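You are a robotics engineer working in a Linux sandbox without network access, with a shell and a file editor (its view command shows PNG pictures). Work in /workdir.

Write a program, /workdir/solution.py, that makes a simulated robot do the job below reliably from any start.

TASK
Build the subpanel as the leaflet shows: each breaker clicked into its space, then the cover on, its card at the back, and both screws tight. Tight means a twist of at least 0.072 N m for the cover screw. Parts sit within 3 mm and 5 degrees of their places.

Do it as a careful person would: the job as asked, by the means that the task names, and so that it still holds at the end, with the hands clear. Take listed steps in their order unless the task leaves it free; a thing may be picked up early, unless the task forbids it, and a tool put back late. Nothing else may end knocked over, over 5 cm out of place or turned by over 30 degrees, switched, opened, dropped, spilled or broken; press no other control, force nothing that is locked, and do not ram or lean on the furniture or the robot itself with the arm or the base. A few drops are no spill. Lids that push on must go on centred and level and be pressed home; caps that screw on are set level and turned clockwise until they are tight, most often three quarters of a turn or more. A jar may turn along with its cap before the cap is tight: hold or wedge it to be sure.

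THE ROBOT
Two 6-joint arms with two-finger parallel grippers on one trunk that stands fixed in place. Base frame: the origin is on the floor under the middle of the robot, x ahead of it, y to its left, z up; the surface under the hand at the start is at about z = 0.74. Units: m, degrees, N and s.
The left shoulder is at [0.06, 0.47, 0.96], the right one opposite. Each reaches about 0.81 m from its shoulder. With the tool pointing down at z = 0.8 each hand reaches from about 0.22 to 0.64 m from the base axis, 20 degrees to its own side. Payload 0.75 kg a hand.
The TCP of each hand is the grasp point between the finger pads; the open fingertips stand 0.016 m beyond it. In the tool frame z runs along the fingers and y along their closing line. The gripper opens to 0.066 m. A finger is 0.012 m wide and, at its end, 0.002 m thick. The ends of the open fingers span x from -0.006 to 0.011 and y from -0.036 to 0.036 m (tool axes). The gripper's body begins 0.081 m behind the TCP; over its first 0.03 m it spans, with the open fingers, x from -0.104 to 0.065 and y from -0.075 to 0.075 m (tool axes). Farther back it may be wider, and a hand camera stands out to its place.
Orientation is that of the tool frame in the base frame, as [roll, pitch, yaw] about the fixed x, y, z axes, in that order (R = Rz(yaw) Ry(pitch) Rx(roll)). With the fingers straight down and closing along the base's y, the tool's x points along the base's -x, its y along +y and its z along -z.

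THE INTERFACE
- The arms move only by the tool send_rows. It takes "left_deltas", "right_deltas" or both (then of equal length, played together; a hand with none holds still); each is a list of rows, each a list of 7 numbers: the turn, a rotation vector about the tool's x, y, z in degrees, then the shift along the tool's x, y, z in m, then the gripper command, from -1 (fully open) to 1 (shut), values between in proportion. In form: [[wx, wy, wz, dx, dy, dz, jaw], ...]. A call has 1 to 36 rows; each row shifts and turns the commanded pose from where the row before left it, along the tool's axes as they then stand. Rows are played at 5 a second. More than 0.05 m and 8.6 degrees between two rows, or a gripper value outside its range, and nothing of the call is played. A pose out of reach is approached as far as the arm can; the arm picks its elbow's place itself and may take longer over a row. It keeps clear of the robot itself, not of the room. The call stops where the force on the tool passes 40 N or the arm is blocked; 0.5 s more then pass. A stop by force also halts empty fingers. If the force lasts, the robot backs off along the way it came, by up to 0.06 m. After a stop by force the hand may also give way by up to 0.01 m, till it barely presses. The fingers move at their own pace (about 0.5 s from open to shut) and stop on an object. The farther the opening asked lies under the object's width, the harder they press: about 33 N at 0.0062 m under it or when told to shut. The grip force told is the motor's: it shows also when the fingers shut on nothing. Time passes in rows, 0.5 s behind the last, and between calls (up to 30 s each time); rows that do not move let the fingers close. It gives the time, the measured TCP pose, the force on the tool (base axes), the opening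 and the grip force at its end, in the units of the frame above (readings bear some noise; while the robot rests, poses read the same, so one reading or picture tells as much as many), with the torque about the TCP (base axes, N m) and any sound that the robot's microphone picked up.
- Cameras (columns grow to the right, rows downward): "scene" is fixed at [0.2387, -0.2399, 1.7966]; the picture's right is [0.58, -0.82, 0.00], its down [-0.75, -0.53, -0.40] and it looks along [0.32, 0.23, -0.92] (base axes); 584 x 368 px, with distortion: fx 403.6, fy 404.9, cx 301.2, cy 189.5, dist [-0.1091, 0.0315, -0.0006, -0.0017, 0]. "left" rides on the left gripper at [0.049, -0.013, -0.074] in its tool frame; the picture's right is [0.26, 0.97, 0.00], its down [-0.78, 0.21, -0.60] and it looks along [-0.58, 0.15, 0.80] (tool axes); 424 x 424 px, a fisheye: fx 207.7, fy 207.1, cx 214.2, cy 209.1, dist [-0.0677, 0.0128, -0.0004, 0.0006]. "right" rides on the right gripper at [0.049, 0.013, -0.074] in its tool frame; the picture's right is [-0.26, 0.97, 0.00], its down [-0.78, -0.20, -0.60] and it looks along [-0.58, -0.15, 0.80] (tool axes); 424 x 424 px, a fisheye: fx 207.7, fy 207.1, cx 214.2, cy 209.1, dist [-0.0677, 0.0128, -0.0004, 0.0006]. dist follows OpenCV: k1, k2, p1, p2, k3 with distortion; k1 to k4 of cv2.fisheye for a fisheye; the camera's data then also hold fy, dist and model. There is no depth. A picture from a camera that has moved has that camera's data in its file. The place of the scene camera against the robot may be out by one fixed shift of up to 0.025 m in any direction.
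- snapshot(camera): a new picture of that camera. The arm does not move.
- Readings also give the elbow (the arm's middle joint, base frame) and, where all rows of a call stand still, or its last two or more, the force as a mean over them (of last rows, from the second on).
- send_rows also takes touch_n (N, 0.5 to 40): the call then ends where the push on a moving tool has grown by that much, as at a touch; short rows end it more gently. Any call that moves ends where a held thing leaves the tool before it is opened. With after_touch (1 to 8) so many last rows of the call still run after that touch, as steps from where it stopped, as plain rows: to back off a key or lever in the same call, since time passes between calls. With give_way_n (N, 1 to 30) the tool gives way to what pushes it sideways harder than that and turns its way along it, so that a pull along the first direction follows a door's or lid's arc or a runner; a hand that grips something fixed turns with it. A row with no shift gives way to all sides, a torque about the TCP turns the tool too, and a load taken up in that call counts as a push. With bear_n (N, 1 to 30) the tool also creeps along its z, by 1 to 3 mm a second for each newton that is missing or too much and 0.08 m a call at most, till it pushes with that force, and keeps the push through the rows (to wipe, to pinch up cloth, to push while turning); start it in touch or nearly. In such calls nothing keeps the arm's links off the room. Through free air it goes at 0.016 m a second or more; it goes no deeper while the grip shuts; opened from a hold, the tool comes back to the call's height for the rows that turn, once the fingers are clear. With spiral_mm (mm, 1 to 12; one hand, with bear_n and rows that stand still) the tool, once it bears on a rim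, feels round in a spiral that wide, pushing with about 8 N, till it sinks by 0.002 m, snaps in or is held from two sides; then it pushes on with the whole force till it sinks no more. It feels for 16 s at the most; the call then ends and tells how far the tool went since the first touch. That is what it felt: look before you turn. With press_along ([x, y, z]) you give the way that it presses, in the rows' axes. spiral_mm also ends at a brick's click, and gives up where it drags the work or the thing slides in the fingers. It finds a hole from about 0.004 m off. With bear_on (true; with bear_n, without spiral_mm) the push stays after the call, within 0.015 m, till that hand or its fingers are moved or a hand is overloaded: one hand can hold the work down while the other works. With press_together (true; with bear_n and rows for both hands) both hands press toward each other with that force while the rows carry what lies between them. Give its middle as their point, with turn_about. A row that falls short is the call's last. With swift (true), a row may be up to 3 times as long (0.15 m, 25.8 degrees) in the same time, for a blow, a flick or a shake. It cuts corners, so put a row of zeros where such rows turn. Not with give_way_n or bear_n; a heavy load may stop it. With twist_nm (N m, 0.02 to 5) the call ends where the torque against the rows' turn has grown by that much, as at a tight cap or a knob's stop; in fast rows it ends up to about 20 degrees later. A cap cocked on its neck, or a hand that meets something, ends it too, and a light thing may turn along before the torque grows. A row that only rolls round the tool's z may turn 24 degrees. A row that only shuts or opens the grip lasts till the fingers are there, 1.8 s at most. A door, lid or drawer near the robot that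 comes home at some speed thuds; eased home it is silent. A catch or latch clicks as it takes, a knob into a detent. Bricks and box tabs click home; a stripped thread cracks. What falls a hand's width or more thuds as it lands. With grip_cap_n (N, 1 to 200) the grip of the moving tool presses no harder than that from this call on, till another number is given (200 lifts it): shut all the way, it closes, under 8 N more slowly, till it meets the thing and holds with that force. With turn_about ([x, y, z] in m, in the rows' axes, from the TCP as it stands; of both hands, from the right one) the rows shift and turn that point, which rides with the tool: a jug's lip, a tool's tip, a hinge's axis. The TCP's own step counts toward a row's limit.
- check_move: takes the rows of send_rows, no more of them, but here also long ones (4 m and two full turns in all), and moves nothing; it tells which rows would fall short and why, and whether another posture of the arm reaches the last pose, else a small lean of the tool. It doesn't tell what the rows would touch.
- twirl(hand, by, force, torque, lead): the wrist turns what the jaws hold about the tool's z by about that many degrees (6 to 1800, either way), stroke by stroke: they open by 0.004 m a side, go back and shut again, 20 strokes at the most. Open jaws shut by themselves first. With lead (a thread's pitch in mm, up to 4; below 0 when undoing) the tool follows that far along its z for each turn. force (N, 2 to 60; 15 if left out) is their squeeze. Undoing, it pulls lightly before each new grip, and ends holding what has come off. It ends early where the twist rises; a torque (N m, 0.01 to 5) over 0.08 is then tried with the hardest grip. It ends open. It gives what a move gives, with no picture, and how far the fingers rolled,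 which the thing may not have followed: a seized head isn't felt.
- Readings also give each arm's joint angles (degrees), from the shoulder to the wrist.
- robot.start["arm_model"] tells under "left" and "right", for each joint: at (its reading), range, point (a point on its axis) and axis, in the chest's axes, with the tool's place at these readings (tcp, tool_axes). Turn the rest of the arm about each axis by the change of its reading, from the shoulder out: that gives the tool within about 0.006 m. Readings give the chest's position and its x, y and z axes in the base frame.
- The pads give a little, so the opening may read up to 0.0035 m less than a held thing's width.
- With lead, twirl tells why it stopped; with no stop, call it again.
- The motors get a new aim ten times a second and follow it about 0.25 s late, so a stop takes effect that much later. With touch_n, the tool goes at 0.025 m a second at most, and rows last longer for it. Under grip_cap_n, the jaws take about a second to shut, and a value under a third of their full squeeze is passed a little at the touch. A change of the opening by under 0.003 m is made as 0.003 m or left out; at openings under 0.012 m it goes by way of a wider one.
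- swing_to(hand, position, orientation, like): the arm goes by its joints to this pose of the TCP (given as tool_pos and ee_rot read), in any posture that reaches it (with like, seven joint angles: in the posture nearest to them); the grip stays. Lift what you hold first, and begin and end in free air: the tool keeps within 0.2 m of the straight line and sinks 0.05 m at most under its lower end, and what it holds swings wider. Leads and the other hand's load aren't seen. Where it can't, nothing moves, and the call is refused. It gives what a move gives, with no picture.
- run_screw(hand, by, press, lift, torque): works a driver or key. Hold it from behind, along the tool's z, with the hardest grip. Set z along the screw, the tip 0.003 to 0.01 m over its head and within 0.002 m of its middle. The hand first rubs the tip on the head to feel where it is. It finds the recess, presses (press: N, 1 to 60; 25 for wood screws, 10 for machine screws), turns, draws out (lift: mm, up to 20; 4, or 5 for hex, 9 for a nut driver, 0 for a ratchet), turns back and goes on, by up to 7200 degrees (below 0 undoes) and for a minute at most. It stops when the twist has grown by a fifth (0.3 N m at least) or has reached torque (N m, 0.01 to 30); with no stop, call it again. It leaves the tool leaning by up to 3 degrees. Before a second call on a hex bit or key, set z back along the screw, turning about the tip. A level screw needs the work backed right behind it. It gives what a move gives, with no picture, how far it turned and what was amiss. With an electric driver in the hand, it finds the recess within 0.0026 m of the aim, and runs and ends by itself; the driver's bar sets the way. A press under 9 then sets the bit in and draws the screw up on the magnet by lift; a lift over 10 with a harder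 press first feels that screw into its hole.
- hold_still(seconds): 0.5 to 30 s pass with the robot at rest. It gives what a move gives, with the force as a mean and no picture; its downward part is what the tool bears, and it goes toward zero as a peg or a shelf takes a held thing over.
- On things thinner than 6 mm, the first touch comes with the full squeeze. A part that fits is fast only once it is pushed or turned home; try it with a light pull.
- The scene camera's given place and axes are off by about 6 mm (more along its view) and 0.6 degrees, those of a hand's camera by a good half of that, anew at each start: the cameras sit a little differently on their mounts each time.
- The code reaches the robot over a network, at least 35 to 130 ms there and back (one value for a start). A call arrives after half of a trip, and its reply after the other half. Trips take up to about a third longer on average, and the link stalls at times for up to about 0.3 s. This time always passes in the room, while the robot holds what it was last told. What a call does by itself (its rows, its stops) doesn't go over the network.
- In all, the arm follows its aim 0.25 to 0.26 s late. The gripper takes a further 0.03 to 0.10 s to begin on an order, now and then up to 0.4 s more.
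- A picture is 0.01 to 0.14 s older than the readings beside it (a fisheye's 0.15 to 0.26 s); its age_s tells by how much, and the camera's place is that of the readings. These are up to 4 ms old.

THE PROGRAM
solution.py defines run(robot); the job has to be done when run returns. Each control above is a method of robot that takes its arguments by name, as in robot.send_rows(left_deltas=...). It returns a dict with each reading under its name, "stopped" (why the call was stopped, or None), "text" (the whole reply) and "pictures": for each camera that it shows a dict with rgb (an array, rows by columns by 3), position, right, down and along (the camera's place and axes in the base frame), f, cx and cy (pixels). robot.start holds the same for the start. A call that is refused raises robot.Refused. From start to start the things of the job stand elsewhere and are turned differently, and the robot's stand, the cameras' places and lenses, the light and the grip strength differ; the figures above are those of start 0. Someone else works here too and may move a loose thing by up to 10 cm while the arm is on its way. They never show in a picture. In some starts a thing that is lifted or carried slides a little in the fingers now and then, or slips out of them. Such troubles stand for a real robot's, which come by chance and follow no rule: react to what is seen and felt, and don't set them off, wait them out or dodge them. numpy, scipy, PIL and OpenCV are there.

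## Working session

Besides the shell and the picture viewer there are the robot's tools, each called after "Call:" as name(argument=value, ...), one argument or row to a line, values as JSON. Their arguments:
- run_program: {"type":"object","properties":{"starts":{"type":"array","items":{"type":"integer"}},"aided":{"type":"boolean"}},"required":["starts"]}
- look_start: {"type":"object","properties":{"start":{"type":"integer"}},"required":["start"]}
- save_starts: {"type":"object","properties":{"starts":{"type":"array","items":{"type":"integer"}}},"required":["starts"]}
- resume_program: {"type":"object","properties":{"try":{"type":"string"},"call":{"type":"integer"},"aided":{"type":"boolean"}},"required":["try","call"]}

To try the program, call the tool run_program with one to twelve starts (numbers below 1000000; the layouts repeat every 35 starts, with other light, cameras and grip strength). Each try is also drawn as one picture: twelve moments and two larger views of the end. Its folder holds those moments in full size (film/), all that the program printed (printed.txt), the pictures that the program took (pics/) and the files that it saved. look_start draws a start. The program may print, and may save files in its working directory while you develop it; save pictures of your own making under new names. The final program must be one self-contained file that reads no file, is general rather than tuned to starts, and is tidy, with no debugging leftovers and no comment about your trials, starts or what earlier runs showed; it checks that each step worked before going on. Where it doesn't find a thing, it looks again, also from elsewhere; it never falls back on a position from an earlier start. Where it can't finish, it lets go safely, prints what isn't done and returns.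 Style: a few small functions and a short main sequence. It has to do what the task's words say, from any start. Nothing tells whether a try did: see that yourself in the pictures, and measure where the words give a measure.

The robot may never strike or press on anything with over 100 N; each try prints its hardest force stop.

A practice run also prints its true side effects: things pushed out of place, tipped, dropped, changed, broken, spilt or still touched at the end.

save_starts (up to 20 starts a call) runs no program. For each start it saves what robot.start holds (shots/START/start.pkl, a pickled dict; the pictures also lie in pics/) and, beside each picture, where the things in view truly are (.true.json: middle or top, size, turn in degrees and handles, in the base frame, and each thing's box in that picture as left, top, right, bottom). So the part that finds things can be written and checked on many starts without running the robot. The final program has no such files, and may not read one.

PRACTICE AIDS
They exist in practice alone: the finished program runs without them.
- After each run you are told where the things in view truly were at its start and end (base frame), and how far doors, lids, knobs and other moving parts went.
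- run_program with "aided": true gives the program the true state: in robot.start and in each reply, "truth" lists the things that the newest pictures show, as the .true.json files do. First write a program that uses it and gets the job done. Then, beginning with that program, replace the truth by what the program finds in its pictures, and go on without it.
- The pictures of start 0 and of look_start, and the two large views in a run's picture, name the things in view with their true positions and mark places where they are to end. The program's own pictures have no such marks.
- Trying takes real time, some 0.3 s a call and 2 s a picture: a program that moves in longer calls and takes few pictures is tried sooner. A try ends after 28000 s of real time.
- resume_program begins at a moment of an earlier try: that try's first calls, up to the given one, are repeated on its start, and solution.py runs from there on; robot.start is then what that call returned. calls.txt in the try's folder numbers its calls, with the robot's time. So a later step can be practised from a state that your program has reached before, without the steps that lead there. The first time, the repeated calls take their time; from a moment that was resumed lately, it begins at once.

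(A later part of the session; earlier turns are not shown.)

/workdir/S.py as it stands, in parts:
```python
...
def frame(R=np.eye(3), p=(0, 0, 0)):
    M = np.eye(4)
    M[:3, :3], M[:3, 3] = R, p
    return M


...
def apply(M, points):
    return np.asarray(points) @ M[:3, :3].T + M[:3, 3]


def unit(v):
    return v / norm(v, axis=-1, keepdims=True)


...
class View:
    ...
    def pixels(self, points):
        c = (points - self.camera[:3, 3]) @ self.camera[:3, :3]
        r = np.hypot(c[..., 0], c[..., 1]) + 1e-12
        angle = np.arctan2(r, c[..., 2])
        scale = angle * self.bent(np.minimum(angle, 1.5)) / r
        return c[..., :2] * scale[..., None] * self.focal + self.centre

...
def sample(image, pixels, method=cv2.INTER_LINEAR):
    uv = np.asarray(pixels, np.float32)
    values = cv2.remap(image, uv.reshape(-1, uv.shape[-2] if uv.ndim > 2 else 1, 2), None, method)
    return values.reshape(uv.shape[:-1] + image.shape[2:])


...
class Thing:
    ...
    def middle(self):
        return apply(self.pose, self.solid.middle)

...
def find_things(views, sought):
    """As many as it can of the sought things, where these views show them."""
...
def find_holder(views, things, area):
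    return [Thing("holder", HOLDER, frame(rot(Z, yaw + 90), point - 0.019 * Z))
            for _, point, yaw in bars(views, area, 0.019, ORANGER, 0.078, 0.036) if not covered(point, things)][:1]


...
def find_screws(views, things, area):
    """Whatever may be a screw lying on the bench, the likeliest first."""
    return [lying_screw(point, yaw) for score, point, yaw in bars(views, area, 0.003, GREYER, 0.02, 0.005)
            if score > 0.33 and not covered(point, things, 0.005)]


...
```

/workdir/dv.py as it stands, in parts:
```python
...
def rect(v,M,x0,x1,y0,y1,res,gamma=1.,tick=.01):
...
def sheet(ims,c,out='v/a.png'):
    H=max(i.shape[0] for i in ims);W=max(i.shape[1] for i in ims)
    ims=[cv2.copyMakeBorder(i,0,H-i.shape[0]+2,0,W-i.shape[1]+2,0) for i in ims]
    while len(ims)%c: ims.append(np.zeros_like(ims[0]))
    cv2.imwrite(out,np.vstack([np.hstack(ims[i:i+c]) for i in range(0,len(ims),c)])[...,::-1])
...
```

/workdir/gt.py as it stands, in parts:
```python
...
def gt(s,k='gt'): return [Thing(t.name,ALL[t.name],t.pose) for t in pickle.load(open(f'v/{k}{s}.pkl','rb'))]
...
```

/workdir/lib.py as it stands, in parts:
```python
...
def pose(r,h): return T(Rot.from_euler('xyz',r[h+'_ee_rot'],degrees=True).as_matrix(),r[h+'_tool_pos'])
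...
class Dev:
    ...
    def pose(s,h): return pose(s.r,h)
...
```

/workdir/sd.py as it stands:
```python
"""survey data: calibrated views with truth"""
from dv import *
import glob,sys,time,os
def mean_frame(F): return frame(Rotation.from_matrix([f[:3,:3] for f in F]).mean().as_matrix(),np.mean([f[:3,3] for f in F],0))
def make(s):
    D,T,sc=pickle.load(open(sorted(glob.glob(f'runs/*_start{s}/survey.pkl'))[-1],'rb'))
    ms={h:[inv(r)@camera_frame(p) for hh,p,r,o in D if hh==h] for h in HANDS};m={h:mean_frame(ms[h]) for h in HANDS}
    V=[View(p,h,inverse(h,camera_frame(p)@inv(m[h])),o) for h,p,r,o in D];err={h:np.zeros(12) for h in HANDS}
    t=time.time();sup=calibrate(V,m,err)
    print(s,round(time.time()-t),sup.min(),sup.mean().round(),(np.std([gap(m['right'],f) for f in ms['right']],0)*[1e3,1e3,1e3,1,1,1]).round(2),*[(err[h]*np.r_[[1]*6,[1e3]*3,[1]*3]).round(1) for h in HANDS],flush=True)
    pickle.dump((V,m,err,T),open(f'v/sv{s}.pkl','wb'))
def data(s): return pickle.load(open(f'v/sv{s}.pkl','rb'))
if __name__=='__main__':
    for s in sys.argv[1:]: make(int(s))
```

Call:
run_program(
  starts=[12,13,14,15,16,17,18,19,20,21,22,23],
  aided=true,
)

```text
start 12: the program ran to its end; ended at 161 s after 81 calls; force stops 0; side effects: none; picture: runs/027_start12/film.png
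truly, at the start (base frame, m): panel cover middle [0.628, 0.336, 0.756], turned 170.0 degrees; double breaker middle [0.649, -0.295, 0.765], turned 90.0 degrees; single breaker middle [0.397, 0.133, 0.782], turned -120.0 degrees; single breaker middle [0.298, -0.157, 0.752], turned -137.0 degrees; single breaker middle [0.28, 0.065, 0.752], turned 170.0 degrees; single breaker middle [0.46, -0.329, 0.752], turned -121.0 degrees; single breaker middle [0.604, 0.173, 0.782], turned 103.0 degrees; single breaker middle [0.412, -0.486, 0.752], turned -144.0 degrees; panel screwdriver middle [0.414, -0.086, 0.755], turned -103.0 degrees; subpanel box middle [0.57, -0.05, 0.777], turned -90.0 degrees
truly, at the end (base frame, m): panel cover middle [0.628, 0.336, 0.756], turned 170.0 degrees; double breaker middle [0.649, -0.295, 0.765], turned 90.0 degrees; single breaker middle [0.397, 0.133, 0.782], turned -120.0 degrees; single breaker middle [0.298, -0.157, 0.752], turned -137.0 degrees; single breaker middle [0.28, 0.065, 0.752], turned 170.0 degrees; single breaker middle [0.46, -0.329, 0.752], turned -121.0 degrees; single breaker middle [0.604, 0.173, 0.782], turned 103.0 degrees; single breaker middle [0.412, -0.486, 0.752], turned -144.0 degrees; cover screw holder middle [0.6, -0.38, 0.749], turned -90.0 degrees

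start 13: the program ran to its end; ended at 163 s after 81 calls; force stops 0; side effects: none; picture: runs/027_start13/film.png
truly, at the start (base frame, m): panel cover middle [0.683, 0.28, 0.756], turned -159.0 degrees; double breaker middle [0.61, -0.247, 0.765], turned -83.0 degrees; single breaker middle [0.41, 0.102, 0.782], turned -75.0 degrees; single breaker middle [0.344, -0.206, 0.752], turned -84.0 degrees; single breaker middle [0.329, 0.193, 0.752], turned -109.0 degrees; single breaker middle [0.417, -0.342, 0.752], turned -80.0 degrees; single breaker middle [0.455, 0.244, 0.752], turned 60.0 degrees; single breaker middle [0.495, -0.521, 0.752], turned 103.0 degrees; cover screw middle [0.495, -0.347, 0.743], turned -70.0 degrees; panel screwdriver middle [0.441, -0.097, 0.755], turned -81.0 degrees; subpanel box middle [0.57, -0.05, 0.777], turned -90.0 degrees
truly, at the end (base frame, m): panel cover middle [0.683, 0.28, 0.756], turned -159.0 degrees; double breaker middle [0.61, -0.247, 0.765], turned -83.0 degrees; single breaker middle [0.41, 0.102, 0.782], turned -75.0 degrees; single breaker middle [0.344, -0.206, 0.752], turned -84.0 degrees; single breaker middle [0.329, 0.193, 0.752], turned -109.0 degrees; single breaker middle [0.417, -0.342, 0.752], turned -80.0 degrees; single breaker middle [0.455, 0.244, 0.752], turned 60.0 degrees; single breaker middle [0.495, -0.521, 0.752], turned 103.0 degrees; cover screw holder middle [0.6, -0.38, 0.749], turned -90.0 degrees

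start 14: the program ran to its end; ended at 160 s after 81 calls; force stops 0; side effects: none; picture: runs/027_start14/film.png
truly, at the start (base frame, m): panel cover middle [0.728, 0.271, 0.756], turned 120.0 degrees; double breaker middle [0.613, -0.309, 0.765], turned -10.0 degrees; single breaker middle [0.524, 0.134, 0.752], turned 161.0 degrees; single breaker middle [0.424, -0.26, 0.752], turned -22.0 degrees; single breaker middle [0.388, 0.065, 0.782], turned -51.0 degrees; single breaker middle [0.463, -0.369, 0.752], turned -173.0 degrees; single breaker middle [0.499, 0.286, 0.752], turned -89.0 degrees; single breaker middle [0.381, -0.515, 0.752], turned 98.0 degrees; cover screw middle [0.534, -0.433, 0.743], turned 148.0 degrees; cover screw middle [0.571, -0.392, 0.743], turned -75.0 degrees; panel screwdriver middle [0.433, -0.091, 0.755], turned -58.0 degrees; subpanel box middle [0.62, -0.1, 0.777], turned -90.0 degrees
truly, at the end (base frame, m): panel cover middle [0.728, 0.271, 0.756], turned 120.0 degrees; double breaker middle [0.613, -0.309, 0.765], turned -10.0 degrees; single breaker middle [0.524, 0.134, 0.752], turned 161.0 degrees; single breaker middle [0.424, -0.26, 0.752], turned -22.0 degrees; single breaker middle [0.388, 0.065, 0.782], turned -51.0 degrees; single breaker middle [0.463, -0.369, 0.752], turned -173.0 degrees; single breaker middle [0.499, 0.286, 0.752], turned -89.0 degrees; single breaker middle [0.381, -0.515, 0.752], turned 98.0 degrees; cover screw middle [0.534, -0.433, 0.743], turned 148.0 degrees; cover screw holder middle [0.65, -0.43, 0.749], turned -90.0 degrees

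start 15: the program ran to its end; ended at 161 s after 81 calls; force stops 0; side effects: none; picture: runs/027_start15/film.png
truly, at the start (base frame, m): panel cover middle [0.69, 0.241, 0.756], turned -93.0 degrees; double breaker middle [0.644, -0.302, 0.765], turned 178.0 degrees; single breaker middle [0.314, -0.004, 0.752], turned -120.0 degrees; single breaker middle [0.391, -0.237, 0.782], turned -83.0 degrees; single breaker middle [0.518, 0.129, 0.752], turned -44.0 degrees; single breaker middle [0.416, -0.336, 0.782], turned -102.0 degrees; single breaker middle [0.387, 0.159, 0.752], turned 44.0 degrees; single breaker middle [0.459, -0.487, 0.752], turned -64.0 degrees; cover screw middle [0.53, -0.389, 0.743], turned 54.0 degrees; panel screwdriver middle [0.408, -0.1, 0.755], turned -91.0 degrees; subpanel box middle [0.57, -0.1, 0.777], turned -90.0 degrees; cover screw holder middle [0.6, -0.43, 0.749], turned -90.0 degrees
truly, at the end (base frame, m): panel cover middle [0.69, 0.241, 0.756], turned -93.0 degrees; double breaker middle [0.644, -0.302, 0.765], turned 178.0 degrees; single breaker middle [0.314, -0.004, 0.752], turned -120.0 degrees; single breaker middle [0.391, -0.237, 0.782], turned -83.0 degrees; single breaker middle [0.518, 0.129, 0.752], turned -44.0 degrees; single breaker middle [0.416, -0.336, 0.782], turned -102.0 degrees; single breaker middle [0.387, 0.159, 0.752], turned 44.0 degrees; single breaker middle [0.459, -0.487, 0.752], turned -64.0 degrees; cover screw holder middle [0.6, -0.43, 0.749], turned -90.0 degrees

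start 16: the program ran to its end; ended at 159 s after 81 calls; force stops 0; side effects: none; picture: runs/027_start16/film.png
truly, at the start (base frame, m): panel cover middle [0.684, 0.424, 0.756], turned -114.0 degrees; double breaker middle [0.665, -0.193, 0.765], turned -1.0 degrees; single breaker middle [0.439, 0.285, 0.782], turned -88.0 degrees; single breaker middle [0.385, -0.124, 0.782], turned -73.0 degrees; single breaker middle [0.324, 0.193, 0.752], turned -52.0 degrees; single breaker middle [0.518, -0.194, 0.752], turned -101.0 degrees; single breaker middle [0.435, 0.427, 0.752], turned 30.0 degrees; single breaker middle [0.437, -0.346, 0.752], turned 107.0 degrees; panel screwdriver middle [0.436, 0.049, 0.755], turned -89.0 degrees; cover screw holder middle [0.6, -0.28, 0.749], turned -90.0 degrees
truly, at the end (base frame, m): panel cover middle [0.684, 0.424, 0.756], turned -114.0 degrees; double breaker middle [0.665, -0.193, 0.765], turned -1.0 degrees; single breaker middle [0.439, 0.285, 0.782], turned -88.0 degrees; single breaker middle [0.385, -0.124, 0.782], turned -73.0 degrees; single breaker middle [0.324, 0.193, 0.752], turned -52.0 degrees; single breaker middle [0.518, -0.194, 0.752], turned -101.0 degrees; single breaker middle [0.435, 0.427, 0.752], turned 30.0 degrees; single breaker middle [0.437, -0.346, 0.752], turned 107.0 degrees

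start 17: the program ran to its end; ended at 165 s after 81 calls; force stops 0; side effects: none; picture: runs/027_start17/film.png
truly, at the start (base frame, m): panel cover middle [0.715, 0.246, 0.756], turned -11.0 degrees; double breaker middle [0.651, -0.267, 0.765], turned -111.0 degrees; single breaker middle [0.296, 0.061, 0.752], turned -169.0 degrees; single breaker middle [0.346, -0.12, 0.752], turned -60.0 degrees; single breaker middle [0.513, 0.195, 0.752], turned -178.0 degrees; single breaker middle [0.412, -0.333, 0.752], turned 154.0 degrees; single breaker middle [0.475, 0.301, 0.752], turned -103.0 degrees; single breaker middle [0.329, -0.465, 0.752], turned 167.0 degrees; panel screwdriver middle [0.435, -0.122, 0.755], turned -92.0 degrees; subpanel box middle [0.57, -0.05, 0.777], turned -90.0 degrees; cover screw holder middle [0.6, -0.38, 0.749], turned -90.0 degrees
truly, at the end (base frame, m): panel cover middle [0.715, 0.246, 0.756], turned -11.0 degrees; double breaker middle [0.651, -0.267, 0.765], turned -111.0 degrees; single breaker middle [0.296, 0.061, 0.752], turned -169.0 degrees; single breaker middle [0.346, -0.12, 0.752], turned -60.0 degrees; single breaker middle [0.513, 0.195, 0.752], turned -178.0 degrees; single breaker middle [0.412, -0.333, 0.752], turned 154.0 degrees; single breaker middle [0.475, 0.301, 0.752], turned -103.0 degrees; single breaker middle [0.329, -0.465, 0.752], turned 167.0 degrees; cover screw holder middle [0.6, -0.38, 0.749], turned -90.0 degrees

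start 18: the program ran to its end; ended at 162 s after 81 calls; force stops 0; side effects: none; picture: runs/027_start18/film.png
truly, at the start (base frame, m): panel cover middle [0.627, 0.263, 0.756], turned -85.0 degrees; double breaker middle [0.671, -0.256, 0.765], turned -29.0 degrees; single breaker middle [0.343, 0.077, 0.752], turned -37.0 degrees; single breaker middle [0.533, -0.252, 0.752], turned -17.0 degrees; single breaker middle [0.403, 0.198, 0.782], turned -113.0 degrees; single breaker middle [0.43, -0.266, 0.752], turned 84.0 degrees; single breaker middle [0.381, 0.306, 0.752], turned -23.0 degrees; single breaker middle [0.465, -0.429, 0.752], turned -18.0 degrees; panel screwdriver middle [0.455, -0.038, 0.755], turned -90.0 degrees
truly, at the end (base frame, m): panel cover middle [0.627, 0.263, 0.756], turned -85.0 degrees; double breaker middle [0.671, -0.256, 0.765], turned -29.0 degrees; single breaker middle [0.343, 0.077, 0.752], turned -37.0 degrees; single breaker middle [0.533, -0.252, 0.752], turned -17.0 degrees; single breaker middle [0.403, 0.198, 0.782], turned -113.0 degrees; single breaker middle [0.43, -0.266, 0.752], turned 84.0 degrees; single breaker middle [0.381, 0.306, 0.752], turned -23.0 degrees; single breaker middle [0.465, -0.429, 0.752], turned -18.0 degrees; cover screw holder middle [0.6, -0.38, 0.749], turned -90.0 degrees

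start 19: the program ran to its end; ended at 164 s after 81 calls; force stops 0; side effects: none; picture: runs/027_start19/film.png
truly, at the start (base frame, m): panel cover middle [0.613, 0.196, 0.756], turned -65.0 degrees; double breaker middle [0.662, -0.371, 0.765], turned 144.0 degrees; single breaker middle [0.349, -0.021, 0.752], turned -89.0 degrees; single breaker middle [0.46, -0.342, 0.752], turned -92.0 degrees; single breaker middle [0.384, 0.082, 0.752], turned 115.0 degrees; single breaker middle [0.492, -0.416, 0.782], turned -90.0 degrees; single breaker middle [0.386, 0.217, 0.752], turned 179.0 degrees; single breaker middle [0.479, -0.529, 0.752], turned -151.0 degrees; cover screw middle [0.622, -0.48, 0.76], turned -121.0 degrees; panel screwdriver middle [0.435, -0.147, 0.755], turned -89.0 degrees; subpanel box middle [0.57, -0.15, 0.777], turned -90.0 degrees
truly, at the end (base frame, m): panel cover middle [0.613, 0.196, 0.756], turned -65.0 degrees; double breaker middle [0.662, -0.371, 0.765], turned 144.0 degrees; single breaker middle [0.349, -0.021, 0.752], turned -89.0 degrees; single breaker middle [0.46, -0.342, 0.752], turned -92.0 degrees; single breaker middle [0.384, 0.082, 0.752], turned 115.0 degrees; single breaker middle [0.492, -0.416, 0.782], turned -90.0 degrees; single breaker middle [0.386, 0.217, 0.752], turned 179.0 degrees; single breaker middle [0.479, -0.529, 0.752], turned -151.0 degrees; cover screw holder middle [0.611, -0.498, 0.749], turned -121.0 degrees

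start 20: the program ran to its end; ended at 161 s after 81 calls; force stops 0; side effects: none; picture: runs/027_start20/film.png
truly, at the start (base frame, m): panel cover middle [0.647, 0.319, 0.756], turned -92.0 degrees; double breaker middle [0.662, -0.231, 0.765], turned -180.0 degrees; single breaker middle [0.415, 0.198, 0.752], turned -105.0 degrees; single breaker middle [0.469, -0.204, 0.752], turned 144.0 degrees; single breaker middle [0.499, 0.324, 0.752], turned -160.0 degrees; single breaker middle [0.419, -0.282, 0.782], turned -100.0 degrees; single breaker middle [0.381, 0.388, 0.752], turned 109.0 degrees; single breaker middle [0.533, -0.324, 0.752], turned -4.0 degrees; cover screw middle [0.738, -0.388, 0.743], turned 117.0 degrees; panel screwdriver middle [0.424, -0.025, 0.755], turned -77.0 degrees; subpanel box middle [0.57, 0.0, 0.777], turned -90.0 degrees; cover screw holder middle [0.6, -0.33, 0.749], turned -90.0 degrees
truly, at the end (base frame, m): panel cover middle [0.647, 0.319, 0.756], turned -92.0 degrees; double breaker middle [0.662, -0.231, 0.765], turned -180.0 degrees; single breaker middle [0.415, 0.198, 0.752], turned -105.0 degrees; single breaker middle [0.469, -0.204, 0.752], turned 144.0 degrees; single breaker middle [0.499, 0.324, 0.752], turned -160.0 degrees; single breaker middle [0.419, -0.282, 0.782], turned -100.0 degrees; single breaker middle [0.381, 0.388, 0.752], turned 109.0 degrees; single breaker middle [0.533, -0.324, 0.752], turned -4.0 degrees; cover screw middle [0.738, -0.388, 0.743], turned 117.0 degrees; cover screw holder middle [0.6, -0.33, 0.749], turned -90.0 degrees

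start 21: the program ran to its end; ended at 160 s after 81 calls; force stops 0; side effects: none; picture: runs/027_start21/film.png
truly, at the start (base frame, m): panel cover middle [0.684, 0.367, 0.756], turned -3.0 degrees; double breaker middle [0.688, -0.289, 0.765], turned 31.0 degrees; single breaker middle [0.538, 0.173, 0.752], turned -148.0 degrees; single breaker middle [0.564, -0.252, 0.752], turned -77.0 degrees; single breaker middle [0.387, 0.145, 0.752], turned -156.0 degrees; single breaker middle [0.381, -0.313, 0.752], turned -153.0 degrees; single breaker middle [0.377, 0.392, 0.752], turned 0.0 degrees; single breaker middle [0.443, -0.482, 0.752], turned 154.0 degrees; panel screwdriver middle [0.399, -0.047, 0.755], turned -92.0 degrees; subpanel box middle [0.57, -0.05, 0.777], turned -90.0 degrees
truly, at the end (base frame, m): panel cover middle [0.684, 0.367, 0.756], turned -3.0 degrees; double breaker middle [0.688, -0.289, 0.765], turned 31.0 degrees; single breaker middle [0.538, 0.173, 0.752], turned -148.0 degrees; single breaker middle [0.564, -0.252, 0.752], turned -77.0 degrees; single breaker middle [0.387, 0.145, 0.752], turned -156.0 degrees; single breaker middle [0.381, -0.313, 0.752], turned -153.0 degrees; single breaker middle [0.377, 0.392, 0.752], turned 0.0 degrees; single breaker middle [0.443, -0.482, 0.752], turned 154.0 degrees; cover screw holder middle [0.555, -0.385, 0.749], turned -82.0 degrees

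start 22: the program ran to its end; ended at 162 s after 81 calls; force stops 0; side effects: none; picture: runs/027_start22/film.png
truly, at the start (base frame, m): panel cover middle [0.681, 0.33, 0.756], turned -110.0 degrees; double breaker middle [0.659, -0.247, 0.765], turned 96.0 degrees; single breaker middle [0.347, 0.043, 0.752], turned 115.0 degrees; single breaker middle [0.372, -0.252, 0.752], turned -26.0 degrees; single breaker middle [0.374, 0.236, 0.752], turned -140.0 degrees; single breaker middle [0.495, -0.272, 0.752], turned -11.0 degrees; single breaker middle [0.466, 0.378, 0.752], turned -73.0 degrees; single breaker middle [0.37, -0.455, 0.752], turned -106.0 degrees; panel screwdriver middle [0.455, -0.039, 0.755], turned -89.0 degrees; subpanel box middle [0.57, -0.05, 0.777], turned -90.0 degrees
truly, at the end (base frame, m): panel cover middle [0.681, 0.33, 0.756], turned -110.0 degrees; double breaker middle [0.659, -0.247, 0.765], turned 96.0 degrees; single breaker middle [0.347, 0.043, 0.752], turned 115.0 degrees; single breaker middle [0.372, -0.252, 0.752], turned -26.0 degrees; single breaker middle [0.374, 0.236, 0.752], turned -140.0 degrees; single breaker middle [0.495, -0.272, 0.752], turned -11.0 degrees; single breaker middle [0.466, 0.378, 0.752], turned -73.0 degrees; single breaker middle [0.37, -0.455, 0.752], turned -106.0 degrees; cover screw holder middle [0.6, -0.38, 0.749], turned -90.0 degrees

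start 23: the program ran to its end; ended at 159 s after 81 calls; force stops 0; side effects: none; picture: runs/027_start23/film.png
truly, at the start (base frame, m): panel cover middle [0.659, 0.343, 0.756], turned -96.0 degrees; double breaker middle [0.583, -0.253, 0.765], turned -92.0 degrees; single breaker middle [0.385, 0.15, 0.752], turned -54.0 degrees; single breaker middle [0.361, -0.207, 0.752], turned -83.0 degrees; single breaker middle [0.533, 0.16, 0.782], turned -92.0 degrees; single breaker middle [0.392, -0.286, 0.782], turned -93.0 degrees; single breaker middle [0.328, 0.299, 0.752], turned -71.0 degrees; single breaker middle [0.35, -0.449, 0.752], turned 76.0 degrees; panel screwdriver middle [0.435, -0.025, 0.755], turned -101.0 degrees; subpanel box middle [0.57, -0.05, 0.777], turned -90.0 degrees
truly, at the end (base frame, m): panel cover middle [0.659, 0.343, 0.756], turned -96.0 degrees; double breaker middle [0.583, -0.253, 0.765], turned -92.0 degrees; single breaker middle [0.385, 0.15, 0.752], turned -54.0 degrees; single breaker middle [0.361, -0.207, 0.752], turned -83.0 degrees; single breaker middle [0.533, 0.16, 0.782], turned -92.0 degrees; single breaker middle [0.392, -0.286, 0.782], turned -93.0 degrees; single breaker middle [0.328, 0.299, 0.752], turned -71.0 degrees; single breaker middle [0.35, -0.449, 0.752], turned 76.0 degrees; cover screw holder middle [0.6, -0.38, 0.749], turned -90.0 degrees
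```

```bash
cd /workdir && export OMP_NUM_THREADS=1; cp solution.py survey_only.py; ( (python3 sd.py 12 14 16 18 20 22; python3 gt.py 12 14 16 18 20 22) & (python3 sd.py 13 15 17 19 21 23; python3 gt.py 13 15 17 19 21 23); wait) | cut -c1-24 | tr '\n' ';'
cat > t_find.py <<'E'
from gt import *
KIT=['box','cover','leaflet','driver','green']+['red']*3+['blue']*2+['yellow']
for s in map(int,sys.argv[1:]):
    V,m,err,T=data(s);th=gt(s);t0=time.time();F=find_things(V,[Thing(n,SOLIDS[n],np.eye(4)) for n in KIT]);o=[]
    y=F[0].middle[1];F+=find_holder(V,F,(.45,.8,y-.55,y+.55));F+=find_screws(V,F,(.22,.82,max(-.68,y-.6),min(.6,y+.6)))
    for t in th:
        g=[f for f in F if f.name==t.name and norm(t.middle-f.middle)<.025]
        if not g: o.append('MISS '+t.name+str(t.middle.round(2)))
        elif t.name not in('screw','holder','driver') and (norm(t.middle-g[0].middle)>.0015 or norm(gap(t.pose,g[0].pose)[3:])>1.5): o.append(f'{t.name} {(gap(t.pose,g[0].pose)*[1e3,1e3,1e3,1,1,1]).round(1)}')
    for f in F:
        if f.name=='leaflet': t=[t for t in T if t['name']==f.name][0];o.append(f'leaf {norm((f.middle-t["centre"])[:2])*1e3:.0f}')
        elif not [t for t in th if f.name==t.name and norm(t.middle-f.middle)<.025]: o.append('extra '+f.name+str(f.middle[:2].round(2)))
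    print(s,round(time.time()-t0),*o,sep='|');pickle.dump(F,open(f'v/found{s}.pkl','wb'))
E
echo; python3 t_find.py $(seq 0 2 23) > /tmp/a & python3 t_find.py $(seq 1 2 23); wait; cat /tmp/a
```

```text
13 11 226 383.0 [0.45 0.;12 11 253 419.0 [0.37 0.;15 11 118 397.0 [0.33 0.;14 11 149 401.0 [0.23 0.;16 10 144 299.0 [0.32 0.;17 11 197 410.0 [0.41 0.;18 11 193 345.0 [0.37 0.;19 10 68 278.0 [0.44 0.3;20 11 164 284.0 [0.34 0.;21 12 236 441.0 [0.28 0.;22 13 180 328.0 [0.24 0.;23 12 227 364.0 [0.33 0.;13|2|blue 0.80|blue 0.86;15|2|blue 0.81|blue 0.84;17|2|blue 0.82|blue 0.84;19|2|blue 0.74|blue 0.75;21|2|blue 0.77|blue 0.80;23|2|blue 0.77|blue 0.79;12|2|blue 0.80|blue 0.82;14|2|blue 0.73|blue 0.78;16|2|blue 0.79|blue 0.80;18|2|blue 0.76|blue 0.80;20|2|blue 0.70|blue 0.78;22|2|blue 0.78|blue 0.79;
1|16|leaf 5
3|16|MISS screw[ 0.66 -0.44  0.76]|leaf 3
5|15|leaf 12
7|15|leaf 6
9|15|leaf 6
11|16|leaf 8
13|15|leaf 3
15|15|MISS screw[ 0.66 -0.48  0.74]|leaf 3
17|15|leaf 8
19|15|MISS screw[ 0.62 -0.48  0.76]|leaf 3
21|14|MISS screw[ 0.55 -0.36  0.76]|leaf 7
23|14|leaf 7
0|16|leaf 9
2|15|leaf 13
4|16|leaf 4
6|15|leaf 6
8|15|leaf 11
10|15|leaf 3
12|15|leaf 4
14|15|leaf 33
16|15|leaf 11
18|14|leaf 5
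20|15|leaf 4|extra screw[ 0.7 -0.3]
22|14|leaf 4
```

```bash
cd /workdir && cat > t1.py <<'E'
from gt import *
ims=[]
for s in range(24):
    V,m,err,T=data(s);l=[t for t in gt(s,'found') if t.name=='leaflet'][0]
    u=unit(np.array([190,0,262.]));M=l.pose@frame(np.array([-Y,u,np.cross(-Y,u)]).T,[0,0,.003])
    c=apply(M,[[.135,.05,0],[.09,.05,0],[.18,.05,0]]);v=max(V,key=lambda v:sample(v.clear,v.pixels(c)).min()*(unit(v.camera[:3,3]-c[0])@M[:3,2])/norm(v.camera[:3,3]-c[0]))
    im=rect(v,M,.06,.21,.015,.085,.00065,tick=0);cv2.putText(im,str(s),(2,12),0,.4,(0,0,255));ims.append(im)
sheet(ims,6)
E
rm -f v/a.png; python3 t1.py
```

```text
(no output)
```

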